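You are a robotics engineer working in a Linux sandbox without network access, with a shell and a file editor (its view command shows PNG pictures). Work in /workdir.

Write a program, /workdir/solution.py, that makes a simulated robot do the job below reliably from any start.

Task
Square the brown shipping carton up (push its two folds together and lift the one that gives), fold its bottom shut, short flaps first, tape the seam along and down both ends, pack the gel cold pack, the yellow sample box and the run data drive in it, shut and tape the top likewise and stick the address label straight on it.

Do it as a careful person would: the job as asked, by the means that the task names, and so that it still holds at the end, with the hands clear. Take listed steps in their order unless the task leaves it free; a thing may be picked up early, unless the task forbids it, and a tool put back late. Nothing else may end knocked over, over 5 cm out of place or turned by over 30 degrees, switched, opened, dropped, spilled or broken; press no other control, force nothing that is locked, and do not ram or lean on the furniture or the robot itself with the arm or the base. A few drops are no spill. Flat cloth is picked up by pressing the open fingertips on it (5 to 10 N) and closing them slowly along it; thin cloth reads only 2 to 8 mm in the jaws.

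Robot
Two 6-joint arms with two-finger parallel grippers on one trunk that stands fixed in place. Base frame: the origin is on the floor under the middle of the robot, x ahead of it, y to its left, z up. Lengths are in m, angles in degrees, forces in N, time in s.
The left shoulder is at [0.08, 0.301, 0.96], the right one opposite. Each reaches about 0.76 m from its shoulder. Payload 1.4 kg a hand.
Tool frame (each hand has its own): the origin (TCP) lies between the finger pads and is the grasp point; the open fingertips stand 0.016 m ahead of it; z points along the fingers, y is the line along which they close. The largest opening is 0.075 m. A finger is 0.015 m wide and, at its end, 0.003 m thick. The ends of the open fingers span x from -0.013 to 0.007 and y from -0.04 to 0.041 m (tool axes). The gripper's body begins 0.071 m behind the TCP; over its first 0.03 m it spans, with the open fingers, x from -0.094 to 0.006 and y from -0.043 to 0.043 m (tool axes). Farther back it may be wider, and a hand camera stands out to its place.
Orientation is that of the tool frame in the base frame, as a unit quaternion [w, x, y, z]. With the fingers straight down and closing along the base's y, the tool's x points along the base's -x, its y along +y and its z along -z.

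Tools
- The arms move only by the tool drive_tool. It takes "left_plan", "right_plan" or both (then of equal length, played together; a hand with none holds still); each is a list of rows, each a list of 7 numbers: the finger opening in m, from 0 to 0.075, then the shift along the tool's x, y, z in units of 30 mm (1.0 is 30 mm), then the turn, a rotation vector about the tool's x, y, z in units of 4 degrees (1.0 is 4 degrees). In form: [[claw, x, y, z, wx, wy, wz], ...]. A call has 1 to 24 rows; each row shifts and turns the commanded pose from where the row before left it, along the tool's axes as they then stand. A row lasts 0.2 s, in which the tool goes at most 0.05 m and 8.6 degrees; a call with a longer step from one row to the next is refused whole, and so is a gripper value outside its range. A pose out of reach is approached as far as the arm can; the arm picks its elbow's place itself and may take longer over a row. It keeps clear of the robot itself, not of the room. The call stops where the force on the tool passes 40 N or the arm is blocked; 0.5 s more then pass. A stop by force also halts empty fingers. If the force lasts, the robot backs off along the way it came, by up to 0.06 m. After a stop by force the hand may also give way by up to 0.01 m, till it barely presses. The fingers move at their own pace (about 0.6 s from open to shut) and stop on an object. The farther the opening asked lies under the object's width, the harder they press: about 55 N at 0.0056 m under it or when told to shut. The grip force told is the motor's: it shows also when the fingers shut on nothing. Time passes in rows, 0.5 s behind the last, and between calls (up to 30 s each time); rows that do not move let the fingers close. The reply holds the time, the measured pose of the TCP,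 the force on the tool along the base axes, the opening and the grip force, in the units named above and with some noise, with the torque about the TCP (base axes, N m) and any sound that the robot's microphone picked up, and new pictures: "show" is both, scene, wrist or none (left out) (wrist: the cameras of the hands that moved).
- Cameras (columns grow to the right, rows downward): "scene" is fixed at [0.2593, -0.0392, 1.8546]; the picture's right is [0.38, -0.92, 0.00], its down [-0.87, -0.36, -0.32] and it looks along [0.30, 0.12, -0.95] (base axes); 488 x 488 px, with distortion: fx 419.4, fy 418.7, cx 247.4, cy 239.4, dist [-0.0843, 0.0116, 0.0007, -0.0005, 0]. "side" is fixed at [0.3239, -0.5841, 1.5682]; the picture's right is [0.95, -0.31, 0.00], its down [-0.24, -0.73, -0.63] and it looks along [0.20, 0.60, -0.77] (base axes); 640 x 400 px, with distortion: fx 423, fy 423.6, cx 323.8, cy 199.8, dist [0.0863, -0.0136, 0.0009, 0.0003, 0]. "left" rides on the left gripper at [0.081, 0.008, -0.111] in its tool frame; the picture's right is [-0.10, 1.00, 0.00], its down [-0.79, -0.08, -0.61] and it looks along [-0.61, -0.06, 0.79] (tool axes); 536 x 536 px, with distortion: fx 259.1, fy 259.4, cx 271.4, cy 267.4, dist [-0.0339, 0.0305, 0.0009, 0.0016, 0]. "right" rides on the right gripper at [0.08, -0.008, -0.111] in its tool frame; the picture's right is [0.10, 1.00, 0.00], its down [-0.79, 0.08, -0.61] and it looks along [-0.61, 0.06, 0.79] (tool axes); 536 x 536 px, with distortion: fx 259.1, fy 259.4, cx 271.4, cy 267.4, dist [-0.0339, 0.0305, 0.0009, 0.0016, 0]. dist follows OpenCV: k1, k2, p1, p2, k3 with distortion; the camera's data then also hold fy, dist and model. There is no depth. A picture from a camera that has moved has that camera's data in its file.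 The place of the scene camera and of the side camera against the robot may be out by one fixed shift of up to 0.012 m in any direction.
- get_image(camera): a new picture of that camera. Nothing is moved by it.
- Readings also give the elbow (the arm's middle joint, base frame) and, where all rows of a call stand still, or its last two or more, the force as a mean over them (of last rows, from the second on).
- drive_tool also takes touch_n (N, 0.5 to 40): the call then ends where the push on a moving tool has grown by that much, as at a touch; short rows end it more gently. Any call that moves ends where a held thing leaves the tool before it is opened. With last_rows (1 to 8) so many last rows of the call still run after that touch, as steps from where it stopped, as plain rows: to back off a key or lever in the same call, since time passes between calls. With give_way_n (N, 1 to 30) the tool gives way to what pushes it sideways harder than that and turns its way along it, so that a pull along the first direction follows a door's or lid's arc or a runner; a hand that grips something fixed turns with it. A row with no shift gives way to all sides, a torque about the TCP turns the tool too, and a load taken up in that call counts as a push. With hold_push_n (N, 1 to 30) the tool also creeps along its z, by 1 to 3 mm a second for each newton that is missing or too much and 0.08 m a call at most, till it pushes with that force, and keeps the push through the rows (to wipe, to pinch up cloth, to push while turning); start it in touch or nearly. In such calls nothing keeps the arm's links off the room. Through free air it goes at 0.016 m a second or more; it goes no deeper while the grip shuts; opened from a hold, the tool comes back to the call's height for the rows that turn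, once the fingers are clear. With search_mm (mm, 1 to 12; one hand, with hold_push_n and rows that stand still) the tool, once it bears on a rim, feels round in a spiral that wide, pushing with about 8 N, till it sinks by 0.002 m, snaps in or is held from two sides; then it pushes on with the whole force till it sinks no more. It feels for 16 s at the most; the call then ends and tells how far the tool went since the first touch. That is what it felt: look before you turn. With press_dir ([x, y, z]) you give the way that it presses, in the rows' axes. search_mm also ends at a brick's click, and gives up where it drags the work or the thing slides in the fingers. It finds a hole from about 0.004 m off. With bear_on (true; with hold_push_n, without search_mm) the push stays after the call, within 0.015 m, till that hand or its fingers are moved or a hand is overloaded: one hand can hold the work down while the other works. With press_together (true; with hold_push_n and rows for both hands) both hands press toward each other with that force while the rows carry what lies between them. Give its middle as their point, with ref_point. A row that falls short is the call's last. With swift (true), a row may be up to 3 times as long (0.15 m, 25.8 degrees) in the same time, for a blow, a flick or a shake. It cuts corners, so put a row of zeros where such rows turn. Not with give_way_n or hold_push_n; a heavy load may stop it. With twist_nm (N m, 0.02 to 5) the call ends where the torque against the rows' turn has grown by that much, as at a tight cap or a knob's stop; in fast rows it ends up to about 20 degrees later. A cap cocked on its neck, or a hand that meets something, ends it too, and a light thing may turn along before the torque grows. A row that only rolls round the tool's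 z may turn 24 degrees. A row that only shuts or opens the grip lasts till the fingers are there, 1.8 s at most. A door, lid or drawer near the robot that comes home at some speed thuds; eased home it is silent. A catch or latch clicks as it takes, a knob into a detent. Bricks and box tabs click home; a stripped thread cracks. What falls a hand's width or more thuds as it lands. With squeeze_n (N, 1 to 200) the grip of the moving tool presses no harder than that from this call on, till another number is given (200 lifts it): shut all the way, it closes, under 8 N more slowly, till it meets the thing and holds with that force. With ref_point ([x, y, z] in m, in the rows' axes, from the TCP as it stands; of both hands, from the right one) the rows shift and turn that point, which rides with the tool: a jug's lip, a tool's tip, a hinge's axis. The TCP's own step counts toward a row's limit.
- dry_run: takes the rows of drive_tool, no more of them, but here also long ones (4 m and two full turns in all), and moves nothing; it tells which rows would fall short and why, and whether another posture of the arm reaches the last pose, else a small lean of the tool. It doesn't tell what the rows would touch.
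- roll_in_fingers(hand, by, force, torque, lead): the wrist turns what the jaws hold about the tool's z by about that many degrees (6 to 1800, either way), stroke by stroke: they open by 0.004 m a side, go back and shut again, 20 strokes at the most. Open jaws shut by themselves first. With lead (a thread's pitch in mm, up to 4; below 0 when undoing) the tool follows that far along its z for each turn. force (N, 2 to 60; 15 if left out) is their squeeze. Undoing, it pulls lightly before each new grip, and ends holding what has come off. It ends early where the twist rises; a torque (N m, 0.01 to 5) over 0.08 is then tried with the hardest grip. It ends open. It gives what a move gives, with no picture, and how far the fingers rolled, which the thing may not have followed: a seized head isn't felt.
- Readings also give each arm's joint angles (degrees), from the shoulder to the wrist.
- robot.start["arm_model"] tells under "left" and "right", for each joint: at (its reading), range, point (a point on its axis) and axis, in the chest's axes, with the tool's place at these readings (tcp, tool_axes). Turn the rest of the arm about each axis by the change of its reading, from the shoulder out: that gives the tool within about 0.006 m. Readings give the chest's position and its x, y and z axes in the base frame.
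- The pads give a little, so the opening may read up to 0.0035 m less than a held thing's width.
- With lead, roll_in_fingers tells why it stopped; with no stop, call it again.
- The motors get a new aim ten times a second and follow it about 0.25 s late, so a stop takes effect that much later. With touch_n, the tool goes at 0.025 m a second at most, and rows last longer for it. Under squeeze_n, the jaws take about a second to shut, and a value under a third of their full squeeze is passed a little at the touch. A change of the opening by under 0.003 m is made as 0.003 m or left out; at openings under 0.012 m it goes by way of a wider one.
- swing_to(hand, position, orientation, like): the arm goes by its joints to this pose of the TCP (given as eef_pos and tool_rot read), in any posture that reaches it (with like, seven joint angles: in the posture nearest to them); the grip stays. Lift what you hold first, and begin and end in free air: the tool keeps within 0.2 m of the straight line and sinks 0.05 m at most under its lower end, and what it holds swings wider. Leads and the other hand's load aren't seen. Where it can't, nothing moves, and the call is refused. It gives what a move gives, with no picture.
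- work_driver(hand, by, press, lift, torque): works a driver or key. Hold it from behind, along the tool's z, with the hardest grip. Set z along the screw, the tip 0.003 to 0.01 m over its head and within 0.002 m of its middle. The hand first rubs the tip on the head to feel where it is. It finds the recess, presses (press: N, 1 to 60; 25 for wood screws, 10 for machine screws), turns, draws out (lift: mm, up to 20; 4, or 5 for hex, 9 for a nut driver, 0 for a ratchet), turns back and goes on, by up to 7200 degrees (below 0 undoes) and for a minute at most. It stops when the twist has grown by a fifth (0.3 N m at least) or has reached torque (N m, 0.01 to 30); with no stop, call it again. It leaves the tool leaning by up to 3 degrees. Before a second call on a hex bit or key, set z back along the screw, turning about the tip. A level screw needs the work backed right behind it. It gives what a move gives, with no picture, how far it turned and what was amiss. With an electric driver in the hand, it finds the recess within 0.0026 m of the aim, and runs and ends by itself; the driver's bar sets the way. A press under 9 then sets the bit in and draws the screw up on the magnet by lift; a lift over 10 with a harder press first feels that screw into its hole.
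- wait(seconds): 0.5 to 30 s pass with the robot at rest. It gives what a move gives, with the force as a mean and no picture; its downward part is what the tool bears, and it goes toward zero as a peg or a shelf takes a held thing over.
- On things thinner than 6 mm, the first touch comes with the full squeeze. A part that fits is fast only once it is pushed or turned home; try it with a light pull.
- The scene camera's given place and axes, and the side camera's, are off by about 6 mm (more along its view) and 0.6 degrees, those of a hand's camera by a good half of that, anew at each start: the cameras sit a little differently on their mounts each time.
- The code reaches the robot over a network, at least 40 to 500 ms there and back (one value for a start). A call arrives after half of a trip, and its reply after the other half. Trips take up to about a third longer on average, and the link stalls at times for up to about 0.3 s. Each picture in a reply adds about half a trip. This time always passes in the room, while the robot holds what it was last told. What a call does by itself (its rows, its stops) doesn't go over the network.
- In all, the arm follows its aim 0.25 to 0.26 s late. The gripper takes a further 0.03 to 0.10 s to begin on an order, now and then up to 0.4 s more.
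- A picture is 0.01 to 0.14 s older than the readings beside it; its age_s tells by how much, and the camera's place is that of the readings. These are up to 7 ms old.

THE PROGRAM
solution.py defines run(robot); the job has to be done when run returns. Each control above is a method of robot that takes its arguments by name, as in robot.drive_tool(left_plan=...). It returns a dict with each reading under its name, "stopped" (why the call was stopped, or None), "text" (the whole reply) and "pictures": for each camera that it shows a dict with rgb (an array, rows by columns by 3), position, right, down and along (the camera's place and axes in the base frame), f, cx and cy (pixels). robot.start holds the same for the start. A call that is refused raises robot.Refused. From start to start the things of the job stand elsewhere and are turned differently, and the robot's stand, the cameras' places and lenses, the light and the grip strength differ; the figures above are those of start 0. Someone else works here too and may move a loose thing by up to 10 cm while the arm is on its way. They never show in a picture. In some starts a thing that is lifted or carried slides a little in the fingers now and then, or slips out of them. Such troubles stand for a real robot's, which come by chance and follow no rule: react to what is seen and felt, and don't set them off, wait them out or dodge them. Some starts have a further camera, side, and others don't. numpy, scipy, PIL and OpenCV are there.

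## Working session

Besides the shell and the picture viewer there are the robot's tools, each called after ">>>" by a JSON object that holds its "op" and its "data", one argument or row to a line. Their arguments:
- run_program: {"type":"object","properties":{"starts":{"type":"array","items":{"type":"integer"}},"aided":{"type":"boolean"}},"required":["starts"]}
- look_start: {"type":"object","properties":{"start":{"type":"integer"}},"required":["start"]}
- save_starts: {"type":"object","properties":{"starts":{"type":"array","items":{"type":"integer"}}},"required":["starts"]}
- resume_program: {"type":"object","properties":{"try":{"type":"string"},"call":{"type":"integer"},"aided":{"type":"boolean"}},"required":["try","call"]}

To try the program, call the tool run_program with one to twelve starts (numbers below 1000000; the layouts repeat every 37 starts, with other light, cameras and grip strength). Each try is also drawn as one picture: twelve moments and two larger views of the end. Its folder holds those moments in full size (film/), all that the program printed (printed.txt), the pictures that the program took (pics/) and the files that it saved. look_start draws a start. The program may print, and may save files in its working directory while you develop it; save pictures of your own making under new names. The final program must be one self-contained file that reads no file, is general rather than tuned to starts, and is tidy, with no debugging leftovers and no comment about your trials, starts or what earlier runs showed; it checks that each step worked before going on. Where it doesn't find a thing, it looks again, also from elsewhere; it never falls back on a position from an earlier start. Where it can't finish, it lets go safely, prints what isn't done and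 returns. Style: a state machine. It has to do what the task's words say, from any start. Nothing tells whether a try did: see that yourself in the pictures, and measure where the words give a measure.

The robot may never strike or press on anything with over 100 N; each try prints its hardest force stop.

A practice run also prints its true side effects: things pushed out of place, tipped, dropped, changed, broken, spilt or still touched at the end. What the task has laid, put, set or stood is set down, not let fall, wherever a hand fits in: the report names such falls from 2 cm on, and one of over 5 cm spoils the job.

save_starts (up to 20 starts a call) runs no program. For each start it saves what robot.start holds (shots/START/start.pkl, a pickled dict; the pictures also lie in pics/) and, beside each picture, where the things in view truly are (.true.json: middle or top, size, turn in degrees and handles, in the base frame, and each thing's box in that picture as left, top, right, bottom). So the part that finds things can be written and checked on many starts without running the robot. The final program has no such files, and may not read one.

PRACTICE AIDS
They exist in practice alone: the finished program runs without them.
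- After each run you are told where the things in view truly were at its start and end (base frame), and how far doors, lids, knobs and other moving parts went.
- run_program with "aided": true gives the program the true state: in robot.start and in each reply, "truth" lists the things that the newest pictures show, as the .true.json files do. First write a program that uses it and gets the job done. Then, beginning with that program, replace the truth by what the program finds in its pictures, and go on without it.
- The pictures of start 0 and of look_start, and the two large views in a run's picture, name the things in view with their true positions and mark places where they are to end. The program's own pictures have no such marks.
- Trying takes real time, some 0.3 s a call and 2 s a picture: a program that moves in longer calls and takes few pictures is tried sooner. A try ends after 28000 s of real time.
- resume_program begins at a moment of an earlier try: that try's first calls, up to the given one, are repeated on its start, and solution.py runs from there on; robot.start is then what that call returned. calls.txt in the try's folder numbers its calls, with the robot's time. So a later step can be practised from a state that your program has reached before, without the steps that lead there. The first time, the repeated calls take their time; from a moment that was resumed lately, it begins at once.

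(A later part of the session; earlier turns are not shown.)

```bash
cd /workdir && cat src/packer.py; cat b.sh l.sh m.sh; cat lib.py
```

```text
class Packer:
    """Packs with the left hand: the two flat things on each other at the far wall, the yellow box at the near one."""

    LOWER, UPPER, BESIDE = (0.034, -0.002), (0.034, 0.013), (-0.034, 0.004)
    FLOOR = 0.007 - Upright.HEIGHT
    OPEN_TIPS = np.array([(x, y, 0.016) for x in (-0.013, 0.007) for y in (-0.04, 0.04)])
    GRASPS = grid(range(-60, 61, 10), range(-10, 11, 5), (0, 180))
    ENTRIES = grid((90, -90), range(-15, 16, 5), range(-12, 13, 4), range(-30, 31, 15), (-15, 0, 15))

    def __init__(self, bench):
        self.bench, self.arms, self.room = bench, bench.arms, bench.room
        self.packed = []
        self.entries = {up: np.array([rz(turn) @ rx(tilt + more_tilt * up ** 2) @ aim(0, pitch + more_pitch * up ** 2)
                                      for turn, pitch, tilt, more_pitch, more_tilt in self.ENTRIES]) for up in (1, 0.75, 0.5, 0.25, 0)}

    def plan_pick(self, name):
        """Rating, the tool pose to grip a thing in, and the frame that the thing takes between the jaws."""
        F, (pitch, tilt, roll) = self.bench.places[name], self.GRASPS.T
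        R = np.array([rx(t) @ aim(0, p, r) for p, t, r in self.GRASPS])
        height = BOARD + 0.004 + np.maximum(SIZES[name][2] - 0.002, -(self.OPEN_TIPS @ R.transpose(0, 2, 1))[..., 2].min(1))
        T = F @ poses(np.outer(height, UP), R)
        value = rate(self.room, "left", [T, pose(0.07 * UP) @ T], 0.075, touch=("table", "goods board"), skip=(name,))
        i = np.argmax(3 * np.minimum(value, 0.4) - np.abs(pitch) / 80 - np.abs(tilt) / 20 - np.abs(ik_rows("left", T)[0][:, 5]) / 2000)
        return value[i] - abs(tilt[i]) / 50, T[i], F @ pose(height[i] * UP, rx(tilt[i])) @ pose(-height[i] * UP)

    def plan_place(self, box, seat, height, upward=-UP):
        """Rating and the hand's way down to a height over a seat; upward is the held thing's top in the tool frame."""
        end, top = vec(*seat, self.FLOOR + height), vec(seat[0] / 2, seat[1], 0.2)
        stacks = [box.frame @ poses(end + (top - end) * up, R) for up, R in self.entries.items()]
        value = rate(self.room.empty_handed(), "left", stacks, 0.066, [box.blocks()] * 5, touch=("table",))
        slant = np.degrees(np.arccos(np.clip(self.entries[0][:, 2] @ upward, -1, 1)))
        i = np.argmax(np.minimum(value, 0.5) - slant / 80 - np.abs(self.ENTRIES[:, 3:]).sum(1) / 500)
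        return value[i], [stack[i] for stack in stacks]

    def plan_shift(self, box):
        """Rating, and the poses of the shut fingers on the upper thing at either end of the gap between the short flaps."""
        pitches = {"left": (0, -8, 8), "right": (20, 12, 22)}
        ends = both(lambda side: np.array([box.frame @ tip_at((0.032, 0.0145 + 0.01 * SIGN[side] - pitch / 1150, -0.004), aim(-90, pitch))
                                           for pitch in pitches[side]]))
        value = rate(self.room, "left", [pose(z * UP) @ T for T in ends.values() for z in (0, 0.15)], 0.0, skip=("carton",))
        return value.max(), both(lambda side: ends[side][value.argmax()])

    def rating(self, box):
        return min(3.5 * self.plan_place(box, self.LOWER, 0.026)[0], 3.5 * self.plan_place(box, self.BESIDE, 0.042)[0], 1.5 * self.plan_shift(box)[0])

    def shift(self, side):
        """Slide the upper thing away from one end: it is too long for both short flaps to be bent past it where it lies."""
        arms, (value, ends) = self.arms, self.plan_shift(self.bench.carton)
        needs(value, "make room for a flap")
        start, end = ends[side], ends[other_side(side)]
        force = 1.5 * unit((end - start)[:3, 3]) - 3 * UP
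        self.bench.stand_aside("right")
        arms.claw["left"] = 0.0
        self.bench.approach({"left": moved(start, 0.15 * UP)})
        arms.settle({"left": moved(start, 0.1 * UP)})
        arms.move({"left": [start, (start, -3 * UP)]}, 0.012)
        self.told('run data drive') #D
        arms.move({"left": [(start, force), (end, force)]}, 0.008)
        self.told('run data drive'); self.told('gel cold pack'); log(*true_carton()) #D
        arms.move({"left": [end, moved(end, 0.15 * UP)]})

    def fetch(self):
        """Take the next thing that is within reach; if none is, draw the nearest one closer. True if one is held."""
        name = max((name for name in SIZES if name not in self.packed), key=lambda name: min(self.plan_pick(name)[0], 0.2))
        self.bench.sight(name, "left")
        within_reach = self.plan_pick(name)[0] > 0.15
        (self.pick if within_reach else self.drag)(name)
        return within_reach

    def drag(self, name):
        """Slide a thing that lies too far off toward the shoulder, under the fingertips."""
        arms, room, F = self.arms, self.room.empty_handed(), self.bench.places[name]
        way, top = unit(vec(0.06, 0.3, TABLE) - F[:3, 3]), apply(F, (0, 0, BOARD + SIZES[name][2]))
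        start, end = Touch(top + 0.008 * way, UP), Touch(top + 0.098 * way, UP)
        room.drop(name)
        R, value, _ = candidates(room, "left", [start.off(0.04), start, end], arms.at("left")[:3, :3], end_on)
        needs(value[0], "take the " + name)
        arms.claw["left"] = 0.0
        self.bench.approach({"left": start.off(0.04).pose(R[0])}, name)
        arms.settle({"left": start.off(0.02).pose(R[0])})
        arms.move({"left": [start.pose(R[0]), start.pressed(R[0], 5), *((touch.pose(R[0]), 3 * way - 5 * UP) for touch in (start, end)),
                            end.pose(R[0]), end.off(0.04).pose(R[0])]}, 0.009)
        self.bench.note(name, moved(F, 0.09 * way))

    def pick(self, name):
        arms, (_, T, F), (length, width, height) = self.arms, self.plan_pick(name), SIZES[name]
        arms.claw["left"] = 0.075
        self.bench.approach({"left": moved(T, 0.07 * UP)}, name)
        arms.settle({"left": moved(T, 0.045 * UP)})
        arms.settle({"left": T})
        arms.grip("left", 0.0, squeeze_n=12)
        arms.hold(0.5)
        log('pick', name, _, (inv(F) @ T)[:3, 2], 'width', arms.width('left')) #D
        if abs(arms.width("left") - width) > 0.007:
            arms.grip("left", 0.075, squeeze_n=200)
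            raise Again("the %s wasn't gripped" % name)
        middle = vec(0, 0, BOARD + height / 2)
        self.bench.take_up("left", name, inv(T) @ F, [(x * length, 0, middle[2], 0.03) for x in (-0.3, 0, 0.3)], 1.0, middle)
        arms.move({"left": moved(T, 0.07 * UP)}, 0.012)

    def place(self):
        arms, (name, held) = self.arms, self.bench.held["left"]
        under = sum(SIZES[other][2] for other in self.packed if "yellow sample box" not in (name, other))
        seat = self.BESIDE if name == "yellow sample box" else self.UPPER if under else self.LOWER
        value, path = self.plan_place(self.bench.carton, seat, under + inv(held)[2, 3] - BOARD, held[:3, 2])
        needs(value, "pack the carton")
        self.bench.approach({"left": path[0]})
        arms.settle({"left": path[0]})
        arms.move({"left": path[1:3]}, 0.015)
        arms.settle({"left": path[3]})
        arms.move({"left": [path[4], (path[4], -2 * UP)]}, 0.008)
        self.bench.peek('down'); self.told(name) #D
        self.bench.let_go("left", 0.068)
        self.packed.append(name)
        arms.move({"left": path[3::-1]})
        self.told(name) #D

    def put_back(self):
        if "left" in self.bench.held:
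            name, held = self.bench.held["left"]
            T = self.bench.places[name] @ inv(held)
            self.arms.go({"left": moved(T, 0.07 * UP)})
            self.arms.move({"left": T}, 0.012)
            self.bench.let_go("left", 0.075)
            self.arms.move({"left": moved(T, 0.07 * UP)})


class Labeller:
    """Lifts the label off its feeder by a corner and sticks it on the near long flap, along the seam."""

    OPTIONS = grid((-75, -62, -88, -50, 62, 50, 75), (68, 60, 52))
    PINCHES = np.array([pose((-0.047, -0.028 * np.sign(yaw), 0), aim(yaw, pitch, 90 * np.sign(yaw))) for yaw, pitch in OPTIONS])
    DABS = ((0.025, 0), (-0.035, 0.018), (-0.035, -0.018), (0.035, -0.018), (0.035, 0.018), (0, 0))

    def __init__(self, bench):
        self.bench, self.arms, self.room = bench, bench.arms, bench.room
        self.pinch = None

    @staticmethod
    def back(T, by, up=0.0):
        """Tool poses drawn back level, against the way that the fingers point."""
        T, way = T.copy(), T[..., :2, 2]
        T[..., :2, 3] -= by * way / np.linalg.norm(way, axis=-1, keepdims=True)
        return pose(up * UP) @ T

    def plan_draw(self):
        """Rating, the best pinch in the label's frame, and the hand's way: before the label, at it, and off the feeder."""
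        F, (yaw, pitch) = moved(self.bench.places["address label"], LABEL_HEIGHT * UP), self.OPTIONS.T
        stacks = [F @ pose((-out, 0, up)) @ self.PINCHES for out, up in ((0, 0), (0.01, 0.02), (0.01, 0.05), (0.01, 0.1))]
        stacks.insert(0, self.back(stacks[0], 0.04))
        value = rate(self.room, "right", stacks, 0.045, touch=("address label",))
        i = np.argmax(np.minimum(value, 0.3) + pitch / 80 - (yaw > 0) / 10 - np.abs(np.abs(yaw) - 70) / 500)
        return value[i], self.PINCHES[i], [stack[i] for stack in stacks]

    @staticmethod
    def seat(pinch):
        return pose((-0.042, 0, TOP), rz(90 * np.sign(pinch[1, 3])))

    def plan(self, box, pinch):
        """Rating, the right hand's pose with the label in its seat, and the left hand's touches with its orientation."""
        room, T = self.room.empty_handed(), box.frame @ self.seat(pinch) @ pinch
        stacks = [self.back(T[None], *shift) for shift in ((0, 0.1), (0, 0.008), (0.05, 0.016))]
        reach = rate(room, "right", stacks, 0.015, skip=("carton",))[0]
        dabs = [box.touch(apply(self.seat(pinch), (*point, 0)), UP) for point in self.DABS]
        others = [room.posed("right", stacks[i][0]) for i in (1, 2, 2, 2)]
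        R, value, _ = candidates(room, "left", dabs[:4], self.arms.at("left")[:3, :3], end_on, others)
        return min(reach, value[0]), T, dabs, R[0]

    def hold(self, pinch):
        self.pinch = pinch
        self.bench.take_up("right", "label", inv(pinch), [(x, 0, z, 0.04) for x, z in ((-0.02, -0.015), (0.015, -0.035))])

    def draw(self):
        """Lift the label till it comes off, at which it turns a little about the pinched corner."""
        arms = self.arms
        self.bench.sight("address label", "right")
        value, pinch, path = self.plan_draw()
        needs(value, "take the label")
        arms.claw["right"] = 0.045
        self.bench.approach({"right": path[0]}, "address label")
        arms.settle({"right": path[0]})
        arms.settle({"right": path[1]})
        arms.grip("right", 0.0, squeeze_n=30)
        arms.hold(0.5)
        self.told('pinched') #D
        for T in path[2:]:
            arms.move({"right": T}, 0.008)
        self.told('out') #D
        self.hold(pose(pinch[:3, 3], rz(-4 * np.sign(pinch[1, 3])) @ pinch[:3, :3]))

    def on_feeder(self):
        place = spot(self.bench.places["address label"])
        return find(self.bench.overview_of("address label"), THINGS["address label"], place, vec(0.03, 0.03, 20)) is not None

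    def on_carton(self):
        """The frame in which the label lies on the carton, against that of its seat, or None."""
        seat = self.bench.carton.frame @ self.seat(self.pinch)
        for swerve, dip in ((0, 60), (30, 50)):
            views = self.bench.look_at(seat[:3, 3], ["left"], 0.3, swerve, dip) + self.bench.eyes.overview()
            F = find(views, THINGS["laid label"], spot(seat), vec(0.03, 0.03, 30))
            log('label seen', F is not None and spot(inv(seat) @ F), find.last[1], find.last[3]); self.told('true') #D
            if F is not None:
                return inv(on_table(spot(seat))) @ F
        return None

    def lay(self, slack):
        """Let the hanging label down on its seat; it holds only once it is pressed. Lift it again if it lies askew."""
        arms, (value, T, _, _) = self.arms, self.plan(self.bench.carton, self.pinch)
        needs(value, "stick the label on")
        arms.claw["right"] = 0.0
        self.bench.approach({"right": self.back(T, 0, 0.1)})
        arms.settle({"right": self.back(T, 0, 0.1)})
        arms.move({"right": self.back(T, 0, 0.008)}, 0.008)
        arms.carry("right")
        miss = self.on_carton()
        if miss is not None and (np.abs(spot(miss)) < slack * vec(0.02, 0.006, 3)).all():
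            return True
        arms.move({"right": self.back(T, 0, 0.1)}, 0.008)
        self.hold(self.pinch if miss is None else inv(miss) @ self.pinch)
        if miss is None and self.on_feeder():
            self.bench.let_go("right", 0.045)
        return False

    def stick(self):
        """Hold the label down with the left hand while the right one leaves it, then press it on all over."""
        arms, (_, T, dabs, R) = self.arms, self.plan(self.bench.carton, self.pinch)
        arms.claw["left"] = 0.0
        arms.go({"left": dabs[0].off(0.03).pose(R)}, 0.7)
        arms.move({"left": [dabs[0].pose(R), dabs[0].pressed(R, 8)]}, 0.008)
        if "right" in self.bench.held:
            self.bench.let_go("right", 0.015)
            arms.move({"right": [self.back(T, 0.01, 0.014), self.back(T, 0.05, 0.016)]}, 0.008)
        presses = [[dab.off(0.02).pose(R), dab.pose(R), *[dab.pressed(R, 8)] * 3, dab.pose(R), dab.off(0.02).pose(R)] for dab in dabs]
        arms.move({"left": sum(presses, [])[5:]}, 0.012)
#!/bin/sh
# b.sh [extra files]: dev build with logging
cd /workdir/src; cat $(cat order) dev.py > ../solution.py; cd ..; [ $# -gt 0 ] && cat "$@" >> solution.py; python3 -m py_compile solution.py
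#!/bin/bash
# l.sh RUN [grep pattern]
cd /workdir; for d in runs/${1}*; do echo "== $d"; grep -E "${2:-.}" $d/log.txt | sed 's/\.0,/,/g; s/\.0\]/]/g; s/, / /g; s/-0 /0 /g; s/None/-/g; s/\([ [-]\)0\./\1./g' | cut -c1-${W:-200}; done
#!/bin/bash
# m.sh run cols scale ids...   (ids: numbers of my own pictures, or a camera name for all of it)
cd /workdir; d=$(ls -d runs/$1*); c=$2; s=$3; shift 3; f=""
for i in "$@"; do if [[ $i =~ ^[0-9]+$ ]]; then f="$f $(ls $d/p$(printf %03d $i)_*.png)"; else f="$f $(ls $d/p[0-9]*_$i.png)"; fi; done
python3 mont.py v/a.png $c $s $f
import os
def log(*a): pass
for f in open('/workdir/src/order').read().split(): exec(compile(open('/workdir/src/'+f).read(),f,'exec'))
import pickle,glob,json
np.set_printoptions(precision=3,suppress=True,linewidth=200)
def pk(run,i): return pickle.load(open(glob.glob(f'/workdir/runs/{run}*/p{int(i):03d}_*.pkl')[0],'rb'))
from tab import truth
def start(s): return pickle.load(open(f'/workdir/shots/{s}/start.pkl','rb'))
def grid_img(ims,cols,name='a'):
    h=max(i.shape[0] for i in ims); w=max(i.shape[1] for i in ims)
    ims=[cv2.copyMakeBorder(np.ascontiguousarray(i),0,h-i.shape[0]+1,0,w-i.shape[1]+1,0) for i in ims]
    while len(ims)%cols: ims.append(ims[0]*0)
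    cv2.imwrite(f'/workdir/v/{name}.png',np.vstack([np.hstack(ims[i:i+cols]) for i in range(0,len(ims),cols)])[...,::-1])
def tag(im,t): im=np.ascontiguousarray(im); cv2.putText(im,str(t),(3,14),0,.5,(255,255,0),1); return im
def cam(run,i):
    d=pk(run,i); f=glob.glob(f'/workdir/runs/{run}*/p{int(i):03d}_*.png')[0]; d['rgb']=cv2.imread(f)[...,::-1].copy(); return Camera(d),d
def cuboid(T,size):
    P=apply(T,np.array([(x,y,z) for x in(-.5,.5) for y in(-.5,.5) for z in(-.5,.5)])*size)
    return [(P[i],P[j]) for i in range(8) for j in range(i) if bin(i^j).count('1')==1]
def draw(im,c,segs,col=(255,0,0),k=1,T=None):
    for a,b in segs:
        uv,ok=c.project(np.linspace(a,b,8),T)
        for i in range(7):
            if ok[i] and ok[i+1]: cv2.line(im,tuple((((uv[i]+.5)*k-.5)*16).astype(int)),tuple((((uv[i+1]+.5)*k-.5)*16).astype(int)),col,1,cv2.LINE_AA,4)
    return im
def flat_frame(T):
    g=lambda n:T.get('brown shipping carton '+n,T.get(n))
    c=np.array(T['brown shipping carton']['centre']); w=g('back wall')
    yaw=heading(c-w['pivot'])-90 if w else T['brown shipping carton']['yaw']+90
    return pose(vec(*c[:2],0.74),rz(yaw))
def gun_frame(T):
    t=T['blue tape gun']; return pose(t['handles'][0], rz(heading(np.array(t['centre']) - t['handles'][0]) - 10.5))
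def sample(c,P,image=None):
    uv,seen=c.project(P); uv=uv.astype(np.float32); return cv2.remap(c.rgb if image is None else image,uv[...,0],uv[...,1],cv2.INTER_LINEAR),seen
def start_views(s,names=('scene','side'),room=Room()):
    st=start(s); V=[]
    for n in names:
        c=Camera(st['pictures'][n],n)
        for k in SIDES:
            b=room.balls(k,ik(k,read_pose(st,k),AS_READ)[0],.075); c.hide(b[0][0],b[1]+.004)
        V.append(c)
    return V
def polys(im,c,P,col=(255,0,0),k=1,T=None): return draw(im,c,[(p[i-1],p[i]) for p in P for i in range(len(p))],col,k,T)
def true_spot(T,n):
    if n=='flat carton': return spot(flat_frame(T)) if 'brown shipping carton' in T else None
    if n=='tape gun': return spot(gun_frame(T)) if 'blue tape gun' in T else None
    if n in T: return vec(*T[n]['centre'][:2],T[n]['yaw']+90*(n=='address label'))
def run_views(run,ids=None,room=Room()):
    V=[]
    for f in sorted(glob.glob(f'/workdir/runs/{run}/p[0-9]*.pkl') or glob.glob(f'/workdir/runs/{run}_*/p[0-9]*.pkl')):
        i=int(f.split('/')[-1][1:4]); n=f.split('_')[-1][:-4]
        if ids is not None and i not in ids: continue
        d=pickle.load(open(f,'rb')); d['rgb']=cv2.imread(f[:-3]+'png')[...,::-1].copy(); q=both(lambda k:ik(k,read_pose(d['r'],k),AS_READ)[0])
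        c=Camera(d,n,q.get(n)); c.i=i; c.d=d
        if 'faults' in d: FAULTS.update(d['faults']); c.T=c.place(d['mount'][n]); room.load=d['load']
        for k in SIDES: b=room.balls(k,q[k],d['r'][k+'_grip_width']); c.hide(b[0][0],b[1]+(.001 if k==n else .006))
        V.append(c)
    return V
def bare_eyes(names=('scene','side')):
    e=Eyes.__new__(Eyes); e.fixed=list(names); e.mount={n:np.zeros(6) for n in (*names,*SIDES)}; FAULTS.update(both(lambda k:np.zeros(12))); return e
def tri(V,px):
    A=np.zeros((3,3)); b=np.zeros(3)
    for v,p in zip(V,px): d=v.rays(vec(*p)); M=np.eye(3)-np.outer(d,d); A+=M; b+=M@v.T[:3,3]
    return np.linalg.solve(A,b)
def why(room,side,T,op=0,other=None,skip=(),touch=('carton','table')):
    q,m=ik(side,T); c,r=room.balls(side,q,op); N=['tip']*2+['fin']*2+['fb']*4+['body']*4+['motor','cam','brk']+['load']*len(room.load[side])+['m5','wrist','pitch','elbow','fore','fore','fore','up','up','up','sh']; o=[]
    for n in room.blocks:
        if n.startswith(skip): continue
        R=Room(); R.blocks={n:room.blocks[n]}; g=(R.distance(c[0])-r)[:-1]
        if n.startswith(touch): g[:4]=1
        o.append((round(float(g.min()),3),n,N[g.argmin()]))
    o.append((round(float(apart((c[:,:-10],r[:-10]),(c[:,-3:],r[-3:]+.02))[0]),3),'own'))
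    if other is not None: o.append((round(float(apart(shy((c,r)),shy(other))[0]),3),'other'))
    return q.round(),round(m),sorted(o)[:2]
def job_at(run,n,pic=None):
    """Job restored from a snapshot, readings of a picture (else the told joints)"""
    class R: start=start(0)
    job=Job(R); d,f,_=pickle.load(open(sorted(glob.glob(f'/workdir/runs/{run}*/s{n:04d}_*.pk'),key=os.path.getmtime)[-1],'rb')); FAULTS.update(f)
    P=dict(job=job,bench=job.bench,arms=job.arms,room=job.bench.room,eyes=job.bench.eyes,**{k:v for k,v in vars(job).items() if k in('gun','packer','labeller','taper')})
    for m,o in P.items():
        for k,v in d.get(m,{}).items(): setattr(o,k,globals()[v[1]](*v[2]) if isinstance(v,tuple) and len(v)==3 and isinstance(v[0],str) else v)
    a=job.arms; a.reply=pk(run,pic)['r'] if pic else {**a.reply,**{k+'_joint angles':np.insert(a.told[k],2,0) for k in SIDES},**{k+'_grip_width':a.claw[k] for k in SIDES}}
    return job
import re
def sees(run):
    """(last picture id, carton, share, truth text) of the last fit for each look"""
    o={}
    for l in open(glob.glob(f'/workdir/runs/{run}*/log.txt')[0]):
        m=re.match(r'SEE p(\d+) (\w+) (\[.*?\]) (\[.*?\]) ([\d.]+) \|(.*)',l)
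        if m: o[int(m[1])]=(int(m[1]),globals()[m[2]](np.array(eval(m[3])),eval(m[4])),float(m[5]),m[6])
    return list(o.values())
def bare_views(run,ids,room=Room()):
    V=run_views(run,ids)
    for v in V:
        v.clear[:]=True; r=v.d['r']
        for k in SIDES: b=room.balls(k,ik(k,read_pose(r,k),AS_READ)[0],r[k+'_grip_width']); v.hide(b[0][0],b[1]+(.001 if k==v.name else .006))
    return V
```

```bash
cd /workdir && W=170 ./l.sh 080_start106 | sed -n '/STATE turn_gun/,$p' | head -60; for s in 88 94 96; do W=170 ./l.sh 080_start$s '!!|END|GiveUp|rips|tape seen|label seen'; done
```

```text
STATE turn_gun #216 sim 388 real 730 cpu 16
park [.432 -.462 -117.035] 1.0 -.007
find tape gun p80 [.255 -.248 3.119] err [1 -3 0] .86 .9 True
rating take the tape gun .526
glance tape gun p83 .819 .832
gun width .022
STATE take_gun #237 sim 428 real 811 cpu 17
find tape gun p86 [.428 -.459 -117.478] err [1 -2 0] .82 .79 True
rating take the tape gun 1.0
glance tape gun p89 .693 .792
!! again the tape gun has been moved
STATE recover #245 sim 437 real 829 cpu 18
SEE p93 Inverted [.442 -.001 56.336] [49 92 46 93] .74 sk -1 | in [.438 .001 .921 57] tilt 90 wall 88 b [93 90 44 50] t [0 - 1 -]
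STATE take_gun #251 sim 444 real 841 cpu 18
find tape gun p96 [.427 -.46 -117.886] err [0 -3 -0] .83 .78 True
rating take the tape gun 1.0
glance tape gun p99 .689 .791
gun width .022
STATE tape #263 sim 464 real 873 cpu 18
gun shift [-4 -1 0] [-.1 -3.9 -.3] 1.0
rating tape the carton .9
glance carton p104 .779 .816
  >>#305 ['heard: snap']
rips {'right end': 0 'seam': 2 'left end': 3} | -4 -6 -5 -6 -6 | 2 2 3* 3* 3 | 1 1 3 2 3 1! 0 0 0 | -2 -2* -3* -3* -3 [-7 0] [60 0]
STATE park_gun #321 sim 558 real 1122 cpu 19
  >>#322 ['heard: snap']
SEE p112 Inverted [.443 -.003 56.217] [88 82 90 91] .82 sk -1 | in [.438 .001 .921 57] tilt 90 wall 88 b [93 90 90 90] t [0 - 1 -]
tape seen [.25 .25 .25 .25] [1 .95 1] [0]
STATE long_flaps #336 sim 591 real 1184 cpu 20
station [.44 0 57] .9
STATE turn_gun #336 sim 591 real 1185 cpu 21
STATE take_gun #336 sim 591 real 1185 cpu 21
find tape gun p116 [.427 -.463 -117.968] err [0 -3 -0] .84 .73 True
rating take the tape gun 1.0
glance tape gun p119 .666 .793
!! again the tape gun has been moved
STATE recover #344 sim 603 real 1203 cpu 21
SEE p123 Inverted [.443 -.003 56.368] [87 82 90 91] .82 sk -1 | in [.438 .001 .921 57] tilt 90 wall 88 b [93 90 90 90] t [0 - 1 -]
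STATE take_gun #350 sim 610 real 1216 cpu 22
find tape gun p126 [.427 -.462 -117.924] err [0 -2 -0] .84 .76 True
rating take the tape gun 1.0
glance tape gun p129 .67 .786
gun width .022
STATE tape #363 sim 632 real 1253 cpu 22
gun shift [-3 -1 0] [-.1 -2.1 -.4] 1.0
rating tape the carton .9
glance carton p134 .899 .905
  >>#405 ['heard: snap']
rips {'right end': 0 'seam': 6 'left end': 3} | -4 -5 -5 -5 -5 | 1 1* 2* 2* 2 | 1 0 1* 1 1 0! 0* 0* 0 | -4* -5 -4* -4* -4 [-7 0] [60 0]
STATE park_gun #421 sim 725 real 1513 cpu 23
  >>#422 ['heard: snap']
SEE p142 Inverted [.444 -.005 56.346] [88 82 90 91] .82 sk -1 | in [.44 0 .921 57] tilt 90 wall 88 b [93 90 90 90] t [0 - 1 -]
tape seen [.7 .65 .65 .7] [1 .85 1] [0]
STATE long_flaps #436 sim 758 real 1573 cpu 23
station [.44 0 57] .9
STATE turn_gun #436 sim 758 real 1574 cpu 24
STATE take_gun #436 sim 758 real 1574 cpu 24
find tape gun p146 [.427 -.465 -118.099] err [0 -4 0] .84 .73 True
rating take the tape gun 1.0
glance tape gun p149 .669 .792
== runs/080_start88
rips {'right end': 2 'seam': 8 'left end': 3} | -4 -5 -6* -7* -7 | 2* 2 2 2* 2 | 1 0 1* 1* 0* 1* 0* 0* 0 | -3 -3* -4* -3* -3 [-7 0] [54 0]
tape seen [.94 1 1 1] [1] [1]
rips {'right end': 3 'seam': 8 'left end': 3} | -2 -5* -5*! -5* -4 | 1* 0 0 1* 0 | 0 1 0* 0* 0* 0* 0* -1* 0 | -3* -3 -3* -3**! -3 [-7 0] [54 6]
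tape seen [1 1 1 1] [1] [1]
label seen [.011 -.003 .406] .851 1.0
label seen [.011 -.004 .518] .864 1.0
!! again a hand met something hard
!! again a hand met something hard
!! again a hand met something hard
!! again a hand met something hard
!! again a hand met something hard
!! END _back():
END tidy #775 real 2631
== runs/080_start94
rips {'right end': 0 'seam': 8 'left end': 3} | -3 -5 -6 -6 -6 | 0 0 0* 0 0 | 0 0* 0* 0* 1** 1* 0** 0* 0 | -4* -6 -5* -6* -6 [-30 0] [60 0]
tape seen [.95 1 .85 0 .5] [1 1] [0]
rips {'right end': 1 'seam': 10 'left end': 1} | 0 0 -1 -2 -1* | 0* 0 0* 0* 0 | 0* 0 0* 0* 1** 0* 0** -1* -1 | -7 -9 -9* -9 -9 [-30 0] [60 0]
tape seen [.95 1 .85 0 .5] [1 1] [.35]
rips {'right end': 2 'seam': 9 'left end': 2} | 2 1 0* 0* 0 | -1 -1 0* -1* 0 | 0* -1 0* 0* 1* 1* 0** 0* 0 | -10* -11 -11* -10 -10 [-30 0] [60 0]
tape seen [.95 .95 .9 0 .46] [1 1] [1]
!! again a thing has slipped out of the fingers
!! find yellow sample box p183 [.486 .105 -172.179] err [-54 -377 66] .12 .03 False
!! find yellow sample box p183 [.468 .099 -203.209] err [-72 -383 35] .26 .06 False
!! find yellow sample box p186 [.323 .252 -134.228] err [-217 -230 -76] .25 .09 False
!! find yellow sample box p186 [.343 .254 -91.415] err [-197 -228 -33] .37 .06 False
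!! find yellow sample box p189 [.252 -.014 -247.095] err [-288 -496 -9] .38 .06 False
!! find yellow sample box p189 [.538 .352 -285.314] err [-2 -130 -47] .41 .0 False
!! find yellow sample box p192 [.28 .031 -84.384] err [-260 -451 -26] .29 .11 False
!! find yellow sample box p192 [.327 .37 -340.13] err [-213 -112 78] .39 .0 False
!! END n
    raise GiveUp("the %s wasn't found again" % name)
<run_path>.GiveUp: the yellow sample box wasn't found again
END pack #580 real 1839
== runs/080_start96
!! again the carton has been moved
!! again the carton has been moved
!! again the tape gun has been moved
rips {'right end': 2 'seam': 8 'left end': 2} | -4 -6 -6* -7* -7 | 0* 0 0 0* 0 | 0 0 0* 1* 1* 1* 0* 0* 0 | -3 -3 -4* -4* -4 [-7 0] [54 12]
tape seen [1 1 .1 .8] [1 1] [1]
!! again the gel cold pack has been moved
!! again the carton has been moved
!! END e 2398 in dev_run
END pack #407 real 1335
```

```bash
cd /workdir && cat src/carton.py
```

```text
FLAP, TOP, END = 0.085, 0.0525, 0.124
SHORT, LONG = {"left": 1, "right": 3}, {"left": 0, "right": 2}

# Where tape has to lie on each face of the standing carton: from, to, and the face's normal.
TAPED = {"seam": ((0, -0.115, TOP), (0, 0.115, TOP), UP)}
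TAPED.update({side + " end": ((0, y * END, TOP - 0.008), (0, y * END, TOP - 0.045), (0, y, 0)) for side, y in SIGN.items()})


def hinge(k):
    """Frame of an upper flap's crease (x outward, z up): k counts the walls round, the even ones being long."""
    return pose((0, 0, 0), rz(90 * k)) @ pose((0.122, 0, 0.047) if k % 2 else (0.087, 0, 0.0505))


def on_wall(k, height, along=0.0):
    """A point on the outside of a wall of the standing carton, and the wall's normal."""
    H = hinge(k)
    return apply(H, (0.002, along, height - H[2, 3])), H[:3, 0]


def on_flap(k, angle, radius):
    F = hinge(k) @ pose((0, 0, 0), ry(-angle))
    return apply(F, (0.002, 0, radius)), F[:3, 0]


class Carton(namedtuple("Carton", "spot angles")):
    """The carton in one of its shapes: where it is (x, y, heading) and the angles of its creases."""

    HEIGHT = 0.0

    @property
    def frame(self):
        return moved(on_table(self.spot), self.HEIGHT * UP)

    def blocks(self, frame=None):
        frame = self.frame if frame is None else frame
        return [(frame @ T, size) for T, size in self.sheets()]

    def polygons(self, inset=0.0):
        corners = np.array([(1, -1, -1), (1, 1, -1), (1, 1, 1), (1, -1, 1)])
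        return np.array([apply(T, corners * (np.array(size) / 2 - inset)) for T, size in self.blocks()])

    def touch(self, point, normal, turn=np.eye(3)):
        return Touch(apply(self.frame, point), self.frame[:3, :3] @ normal, self.blocks(), turn)


class Tube(Carton):
    """Lying on its front wall, under whose middle the frame is; its one angle is 0 when flat and 90 when square."""

    def sheets(self):
        lean = 0.172 * vec(0, -cos(self.angles[0]), sin(self.angles[0]))
        ring = vec(0, 0, 0.002) + np.outer((-1, 1, 1, -1), (0, 0.121, 0)) + np.outer((0, 0, 1, 1), lean)
        return [(pose((a + b) / 2, axes(b - a, np.cross(b - a, (1, 0, 0)))), (0.004, 0.27, np.linalg.norm(b - a)))
                for a, b in zip(ring, np.roll(ring, -1, 0))]


class Upright(Carton):
    """Standing on its shut bottom. The frame is amid the walls, y along the seam; the angles are the upper flaps'."""

    HEIGHT, LEGS = 0.0525, 0.0

    def sheets(self):
        sheets = []
        for k, angle in enumerate(self.angles):
            width, height = 0.176 if k % 2 else 0.246, 0.101 + self.LEGS
            sheets.append((hinge(k) @ pose((0, 0, -height / 2)), (0.004, width, height)))
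            sheets.append((hinge(k) @ pose(ry(-angle) @ UP * FLAP / 2, ry(-angle)), (0.004, width - 0.01, FLAP)))
        return sheets


class Inverted(Upright):
    """Standing bottom up on its open top flaps."""

    HEIGHT, LEGS = 0.1355, FLAP


def card_marks(carton):
    return [("card", around(carton._replace(spot=np.zeros(3)).polygons(0.008), 3) - TABLE * UP)]


def shows_tape(views, carton, face="seam"):
    """Whether a stripe of deeper orange than the card runs along the seam of the shut carton, or down one of its ends.
    None if no picture shows that face."""
    (start, end, normal), shares = TAPED[face], []
    points = apply(carton.frame, np.linspace(start, end, 20) + np.outer((-0.04, -0.012, 0.012, 0.04), (1, 0, 0))[:, None])
    for view in views:
        uv, seen = view.project(points)
        depth = (np.log(view.rgb[view.index(uv)] + 10.0) @ (1, 0, -1))[:, seen.all(0)]
        if depth.shape[1] > 11 and unit(apply(inv(carton.frame), view.T[:3, 3]) - start) @ normal > 0.15:
            shares.append((np.minimum(depth[1] - depth[0], depth[2] - depth[3]) > 0.1).mean())
    shows_tape.last = np.round(shares, 2) #D
    return max(shares) > 0.82 if shares else None


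def find_carton(views, guess, span=None):
    """A guess at the carton fitted to the pictures, and the share of its outline that they bear out."""
    def shaped(x):
        return guess._replace(spot=x[:3], angles=x[3:-1])

    def scene(x):
        F, askew = shaped(x).frame, np.eye(4)
        askew[1, 0] = x[-1] * (guess.HEIGHT > 0)
        polygons = apply(F @ askew @ inv(F), shaped(x).polygons())
        return [(view, view.T, "card", polygons) for view in views]

    start = guess.spot if span is None else search(views, card_marks(guess), guess.spot, span, (0.025, 12))[0]
    x, _, share = fit_edges(scene, np.r_[start, guess.angles, 0], [0.02, 0.02, 8, *[8] * len(guess.angles), 0.05], (28, 16, 9, 5, 4))
    find_carton.askew = x[-1] #D
    return shaped(x), share
```

```bash
cd /workdir && W=210 ./l.sh 080_start38 | grep -B12 -A6 'slipped'; W=210 ./l.sh 080_start94 | grep -B14 -A5 'slipped'; W=210 ./l.sh 080_start96 | grep -E 'glance|STATE|again|SEE' | tail -32
```

```text
pick yellow sample box 1.0 [0 0 -1] width .056
rating pack the carton .275
glance carton p130 .867 .892
item yellow p131 [-35 -3 -16] yaw 2 tilt 12 [.747 .805] tcp [-34 7 0] [0 0 -2] 0 in [.429 .036 .748 28]
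item yellow p132 [-37 -3 -25] yaw 0 tilt 0 [.747 .787] tcp [-18 7 198] [0 0 1] 0 in [.429 .036 .748 28]
STATE pack #375 sim 601 real 1246 cpu 25
station [.43 .03 30] .795
find run data drive p135 [.452 .365 28.665] err [-1 2 2] .83 .39 True
glance run data drive p138 .747 .787
pick run data drive 1.0 [0 0 -1] width .054
rating pack the carton .294
  >>#391 ['stopped in row 6 (left hand): the held thing left the tool; the commanded pose is now the measured one']
!! again a thing has slipped out of the fingers
STATE recover #392 sim 628 real 1297 cpu 26
SEE p142 Upright [.43 .033 28.148] [1 0 2 0] .75 sk 2 | in [.429 .036 .748 28] tilt 90 wall 88 b [- 90 - 90] t [-2 0 0 1]
STATE pack #400 sim 634 real 1310 cpu 27
station [.47 .14 25] .775
rating move the carton 1.0
glance carton p146 .884 .897
rating move the carton 1.0
glance carton p147 .921 .935
SEE p151 Inverted [.45 -.033 45.569] [88 86 88 86] .74 sk 0 | in [.447 -.028 .921 47] tilt 90 wall 88 b [90 90 90 90] t [0 - 1 1]
station [.43 .06 35] .795
rating move the carton 1.0
glance carton p155 .918 .928
SEE p159 Upright [.458 .078 33.17] [1 1 1 2] .82 sk 3 | in [.454 .081 .748 33] tilt 90 wall 88 b [90 90 - 90] t [0 0 1 1]
STATE pack #510 sim 741 real 1680 cpu 24
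station [.45 .09 30] .795
find yellow sample box p162 [.543 .486 -57.006] err [-1 3 -1] .71 .66 True
glance yellow sample box p165 .747 .778
pick yellow sample box .752 [.174 0 -.985] width .056
  >>#527 ['stopped in row 7 (left hand): the held thing left the tool; the commanded pose is now the measured one']
rating pack the carton .202
!! again a thing has slipped out of the fingers
STATE recover #528 sim 773 real 1724 cpu 26
  >>#529 ['left hand out of reach approached as far as the arm can: row 9 (row 9: joint 4 at its end (1 is at the shoulder); short by .007 m and 2.0 degrees)']
SEE p169 Upright [.456 .075 34.019] [1 0 1 1] .76 sk 3 | in [.454 .081 .748 33] tilt 90 wall 88 b [90 90 - 90] t [0 0 1 1]
STATE pack #536 sim 780 real 1735 cpu 27
station [.43 .22 35] .449
STATE turn_gun #216 sim 370 real 693 cpu 17
glance tape gun p98 .567 .664
!! again the tape gun has been moved
STATE recover #224 sim 378 real 709 cpu 18
SEE p102 Inverted [.373 .077 76.055] [47 95 49 95] .64 sk 0 | in [.369 .08 .921 76] tilt 90 wall 88 b [89 89 49 48] t [0 - 0 2]
SEE p102 Inverted [.373 .077 76.066] [48 96 49 95] .64 sk 0 | in [.369 .08 .921 76] tilt 90 wall 88 b [89 89 49 48] t [0 - 0 2]
STATE turn_gun #230 sim 382 real 720 cpu 18
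glance tape gun p108 .557 .657
STATE take_gun #248 sim 408 real 772 cpu 19
glance tape gun p114 .526 .564
STATE tape #260 sim 424 real 799 cpu 19
glance carton p119 .57 .589
STATE park_gun #319 sim 509 real 1032 cpu 20
SEE p127 Inverted [.373 .078 75.764] [87 90 88 84] .58 sk 0 | in [.369 .081 .921 76] tilt 90 wall 88 b [90 90 90 90] t [0 - 0 1]
SEE p127 Inverted [.373 .078 75.771] [87 90 88 82] .58 sk 0 | in [.369 .081 .921 76] tilt 90 wall 88 b [90 90 90 90] t [0 - 0 1]
STATE turn_over #336 sim 540 real 1102 cpu 21
glance carton p132 .636 .669
SEE p136 Inverted [.371 .081 45.38] [87 83 87 79] .58 sk -3 | in [.368 .083 .921 46] tilt 90 wall 88 b [90 90 90 90] t [0 - 0 1]
SEE p136 Inverted [.371 .081 45.362] [87 83 87 79] .58 sk -3 | in [.368 .083 .921 46] tilt 90 wall 88 b [90 90 90 90] t [0 - 0 1]
glance carton p140 .523 .542
SEE p144 Upright [.393 .104 34.194] [0 -1 1 1] .57 sk 3 | in [.368 .084 .921 46] tilt 90 wall 88 b [90 - 90 90] t [0 0 0 1]
SEE p144 Upright [.393 .104 34.213] [0 -1 1 1] .57 sk 3 | in [.368 .084 .921 46] tilt 90 wall 88 b [90 - 90 90] t [0 0 0 1]
STATE pack #374 sim 610 real 1240 cpu 28
glance gel cold pack p150 .624 .714
!! again the gel cold pack has been moved
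STATE recover #383 sim 624 real 1266 cpu 29
SEE p154 Upright [.393 .104 34.592] [1 -2 3 -0] .53 sk 2 | in [.368 .084 .921 46] tilt 90 wall 88 b [90 - 90 90] t [0 0 0 1]
SEE p154 Upright [.393 .104 34.609] [1 -2 3 -1] .54 sk 2 | in [.368 .084 .921 46] tilt 90 wall 88 b [90 - 90 90] t [0 0 0 1]
STATE pack #389 sim 630 real 1277 cpu 29
glance gel cold pack p160 .63 .719
glance carton p163 .528 .608
!! again the carton has been moved
```

```bash
cd /workdir && sed -n '386,394p' runs/080_start38/calls.txt | cut -c1-330; W=210 ./l.sh 080_start38 | grep -A12 'slipped' | tail -7; cat src/cam.py | sed -n 1,90p
```

```text
386 612.5 s drive_tool
387 613.9 s drive_tool
388 616.2 s drive_tool
389 617.4 s wait
390 619.5 s drive_tool
391 622.6 s drive_tool
392 628.1 s drive_tool
393 629.0 s drive_tool
394 632.4 s drive_tool
glance carton p146 .884 .897
SEE p150 Upright [.469 .143 26.19] [2 -1 1 0] .84 sk 2 | in [.469 .144 .748 26] tilt 90 wall 88 b [90 90 - 90] t [-2 0 0 1]
!! find run data drive p153 [.45 .022 -49.34] err [-4 -348 77] .25 .01 False
!! find run data drive p153 [.391 .048 -62.745] err [-63 -322 63] .28 .3 False
!! find run data drive p156 [.591 .027 -29.34] err [137 -343 -83] .38 .02 False
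!! find run data drive p156 [.284 -.075 -.552] err [-170 -445 -55] .44 .0 False
!! find run data drive p159 [.333 .268 50.144] err [-121 -102 -4] .52 .09 False


# Each colour as ramps over hue, saturation and value: none, full from, full to, none.
ANY_HUE = (-2, -1, 361, 362)
COLOURS = {
    "card": ((19, 25, 44, 50), (0.19, 0.28, 2, 3), (0.08, 0.18, 2, 3)),
    "lit card": ((21, 27, 45, 52), (0.17, 0.26, 0.56, 0.66), (0.35, 0.62, 2, 3)),
    "orange": ((17, 24, 42, 48), (0.42, 0.6, 2, 3), (0.15, 0.3, 2, 3)),
    "yellow": ((37, 44, 64, 72), (0.18, 0.42, 2, 3), (0.15, 0.3, 2, 3)),
    "blue": ((192, 203, 228, 240), (0.22, 0.42, 2, 3), (0.1, 0.2, 2, 3)),
    "white": (ANY_HUE, (-1, 0, 0.18, 0.3), (0.45, 0.8, 2, 3)),
    "paper": (ANY_HUE, (-1, 0, 0.22, 0.32), (0.3, 0.6, 2, 3)),
    "grey": (ANY_HUE, (-1, 0, 0.24, 0.34), (0.14, 0.28, 0.74, 0.9)),
    "dark": (ANY_HUE, (-1, 0, 0.25, 0.4), (-1, 0, 0.25, 0.8)),
    "plain": (ANY_HUE, (-1, 0, 0.2, 0.3), (-1, 0, 2, 3)),
}


def likeness(rgb, colour):
    """How much each pixel looks like a named colour, from 0 to 1."""
    hue, saturation, value = cv2.split(cv2.cvtColor(rgb.astype(np.float32) / 255, cv2.COLOR_RGB2HSV))
    channels = hue, saturation * 1.5 * value / (value + 0.47), value
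    return np.prod([np.interp(c, ramp, (0, 1, 1, 0)) for c, ramp in zip(channels, COLOURS[colour])], 0)


class Camera:
    """A picture with its lens and its place in the base frame."""

    def __init__(self, pic, name=None, joints=None):
        self.name, self.joints, self.rgb = name, joints, np.asarray(pic["rgb"])
        self.h, self.w = self.rgb.shape[:2]
        u, _, vt = np.linalg.svd(np.column_stack([pic["right"], pic["down"], pic["along"]]).astype(float))
        self.T = self.given = pose(np.asarray(pic["position"], float), u @ vt)
        self.K = np.array([[pic["f"], 0, pic["cx"]], [0, pic.get("fy", pic["f"]), pic["cy"]], [0, 0, 1.0]])
        self.dist = np.asarray(pic.get("dist", np.zeros(5)), float)
        self.clear = np.ones((self.h, self.w), bool)
        self.maps = {}

    def place(self, mount, faults=None):
        """Where the camera truly is, by its seat on its mount and, on a hand, by the faults of the arm."""
        T = self.given @ nudge(mount)
        return fk(self.name, self.joints, faults) @ inv(fk(self.name, self.joints, AS_READ)) @ T if self.name in SIDES else T

    def hide(self, centres, radii):
        """Mark the pixels in which these balls stand."""
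        rays = self.rays(np.stack(np.meshgrid(np.arange(1.5, self.w, 4), np.arange(1.5, self.h, 4)), -1))
        to = centres - self.T[:3, 3]
        square = (to * to).sum(1) - radii ** 2
        covered = (rays @ to[square > 0].T > np.sqrt(square[square > 0])).any(-1)
        self.clear &= cv2.resize(covered.astype(np.uint8), (self.w, self.h)) == 0

    def like(self, colour):
        if colour not in self.maps:
            self.maps[colour] = cv2.GaussianBlur(likeness(self.rgb, colour), (0, 0), 0.8)
        return self.maps[colour]

    def index(self, uv):
        return np.clip(uv[..., 1] + 0.5, 0, self.h - 1).astype(int), np.clip(uv[..., 0] + 0.5, 0, self.w - 1).astype(int)

    def project(self, points, T=None):
        """Pixels of base-frame points, and which of them the picture shows."""
        p = apply(inv(self.T if T is None else T), points)
        z = np.maximum(p[..., 2], 1e-4)
        x, y = np.clip(p[..., 0] / z, -3, 3), np.clip(p[..., 1] / z, -3, 3)
        k1, k2, p1, p2, k3 = self.dist
        r2 = x * x + y * y
        gain = 1 + r2 * (k1 + r2 * (k2 + r2 * k3))
        u = self.K[0, 0] * (x * gain + 2 * p1 * x * y + p2 * (r2 + 2 * x * x)) + self.K[0, 2]
        v = self.K[1, 1] * (y * gain + p1 * (r2 + 2 * y * y) + 2 * p2 * x * y) + self.K[1, 2]
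        widest = 1.5 * (self.w ** 2 + self.h ** 2) / (2 * self.K[0, 0]) ** 2
        inside = (p[..., 2] > 0.01) & (r2 < widest) & (u >= 0) & (v >= 0) & (u <= self.w - 1) & (v <= self.h - 1)
        uv = np.clip(np.stack([u, v], -1), -3000, 3000)
        return uv, inside & self.clear[self.index(uv)]

    def rays(self, pixels):
        pixels = np.asarray(pixels, float)
        n = cv2.undistortPoints(pixels.reshape(-1, 1, 2), self.K, self.dist).reshape(pixels.shape)
        d = np.insert(n, 2, 1, axis=-1) @ self.T[:3, :3].T
        return d / np.linalg.norm(d, axis=-1, keepdims=True)

    def cover(self, polygons, T=None):
        """Which pixels these convex polygons fill."""
        mask = np.zeros((self.h, self.w), np.uint8)
        for corners in self.project(polygons, T)[0]:
            cv2.fillConvexPoly(mask, np.round(corners * 8).astype(np.int32), 1, shift=3)
        return mask > 0
```

```bash
cd /workdir && ls runs/080_start38 | grep -v '^p[0-9]' | grep -v '^s0' | head; cat runs/080_start38/printed.txt | tail -5; grep -l 'left the tool' runs/0[5-8]*/log.txt | tr '\n' ' '; grep -h -B2 'left the tool' runs/07[6-9]*/log.txt | cut -c1-170 | head -30
```

```text
calls.txt
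film
film.png
log.txt
pics
printed.txt
solution.py
runs/076_start4/log.txt runs/080_start38/log.txt runs/080_start40/log.txt runs/080_start94/log.txt glance address label p277 0.538 0.552
label pinched p279 [1.0, 2.0, 83.0] yaw 1 tilt 5 tcp [-54.0, 28.0, 78.0] 0.009 [2.0, -1.0, 0.0] 0
  >>#708 ['stopped in row 3 (right hand): the held thing left the tool; the commanded pose is now the measured one']
```

```bash
cd /workdir && W=190 ./l.sh 080_start74 | sed -n '/STATE turn_gun/,$p' | head -30;  W=190 ./l.sh 080_start88 | sed -n '/STATE take_label/,$p' | head -50
```

```text
STATE turn_gun #249 sim 399 real 766 cpu 18
park [.559 -.19 -50.974] .2 .213
find tape gun p104 [.515 -.229 9.197] err [-1 0 1] .77 .93 True
rating take the tape gun .321
glance tape gun p107 .626 .661
gun width .022
STATE take_gun #270 sim 427 real 832 cpu 19
find tape gun p110 [.554 -.184 -38.457] err [-1 0 1] .78 .94 True
rating take the tape gun -.345
!! END )
  File "solution.py" line 2296 in step
    return getattr(self state)()
           ~~~~~~~~~~~~~~~~~~~~^^
  File "solution.py" line 2208 in take_gun
    self.gun.take(REVERSED)
    ~~~~~~~~~~~~~^^^^^^^^^^
  File "solution.py" line 1725 in take
    needs(ratings.max() "take the tape gun")
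    ~~~~~^^^^^^^^^^^^^^^^^^^^^^^^^^^^^^^^^^^^
  File "solution.py" line 1352 in needs
    raise GiveUp("the arms can't reach to " + what)
<run_path>.GiveUp: the arms can't reach to take the tape gun
END take_gun #274 real 840
STATE take_label #645 sim 1104 real 2209 cpu 45
station [.43 .09 55] .811
rating move the carton 1.0
glance carton p220 .913 .919
SEE p224 Upright [.435 .092 57.482] [85 83 84 78] .86 sk 2 | in [.43 .094 .748 57] tilt 90 wall 88 b [- - 90 90] t [90 94 90 90]
find address label p227 [.409 -.331 7.391] err [3 -3 0] .82 .98 True
rating take the label .623
glance address label p230 .72 .732
label pinched p231 [-1 -1 84] yaw 2 tilt 5 tcp [-55 28 79] .009 [3 -1 -0] 0
label out p232 [-2 0 154] yaw 2 tilt 51 tcp [-54 22 183] .0 [-2 6 3] 0
STATE lay_label #684 sim 1172 real 2310 cpu 47
rating stick the label on .901
glance carton p235 .909 .918
label seen [.011 -.003 .406] .851 1.0
label true p238 [-39 12 52] yaw 1 tilt 0 tcp [-73 -45 64] .0 [1 2 -1] 0
STATE stick_label #695 sim 1189 real 2353 cpu 48
label seen [.011 -.004 .518] .864 1.0
label true p241 [-39 12 52] yaw 1 tilt 0 tcp [-122 -55 69] .015 [0 0 0] 0
STATE tidy #708 sim 1224 real 2420 cpu 48
find tape gun p244 [.498 -.165 -55.282] err [4 -2 0] .91 .95 True
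rating take the tape gun .939
glance tape gun p247 .829 .856
gun width .022
  >>#727 ['stopped in row 2 (right hand): the force on the tool passed its limit at 44 N (the readings are from after the stop); the commanded pose is now the measured one']
!! again a hand met something hard
STATE recover #727 sim 1262 real 2477 cpu 49
SEE p250 Upright [.434 .092 57.17] [87 84 86 77] .87 sk 3 | in [.43 .094 .748 57] tilt 90 wall 88 b [- - - 90] t [90 94 90 90]
STATE tidy #733 sim 1268 real 2495 cpu 49
  >>#739 ['stopped in row 2 (right hand): the force on the tool passed its limit at 43 N (the readings are from after the stop); the commanded pose is now the measured one']
!! again a hand met something hard
STATE recover #739 sim 1279 real 2516 cpu 49
SEE p253 Upright [.435 .093 57.151] [87 84 86 77] .86 sk 3 | in [.43 .094 .748 57] tilt 90 wall 88 b [- - - 90] t [90 94 90 90]
STATE tidy #745 sim 1286 real 2533 cpu 49
  >>#751 ['stopped in row 2 (right hand): the force on the tool passed its limit at 42 N (the readings are from after the stop); the commanded pose is now the measured one']
!! again a hand met something hard
STATE recover #751 sim 1297 real 2554 cpu 49
SEE p256 Upright [.435 .093 57.122] [87 84 86 77] .85 sk 3 | in [.43 .094 .748 57] tilt 90 wall 88 b [- - - 90] t [90 94 90 90]
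STATE tidy #757 sim 1304 real 2574 cpu 49
  >>#763 ['stopped in row 2 (right hand): the force on the tool passed its limit at 44 N (the readings are from after the stop); the commanded pose is now the measured one']
!! again a hand met something hard
STATE recover #763 sim 1316 real 2595 cpu 49
SEE p259 Upright [.435 .093 57.112] [87 85 86 77] .86 sk 3 | in [.43 .094 .748 57] tilt 90 wall 88 b [- - - 90] t [90 94 90 90]
STATE tidy #769 sim 1321 real 2612 cpu 50
  >>#775 ['stopped in row 2 (right hand): the force on the tool passed its limit at 49 N (the readings are from after the stop); the commanded pose is now the measured one']
!! again a hand met something hard
!! END _back():
           ~~~~~~~~~~~~~~~~~^^
  File "solution.py" line 1776 in put_back
    self.lay(self.home)
    ~~~~~~~~^^^^^^^^^^^
```

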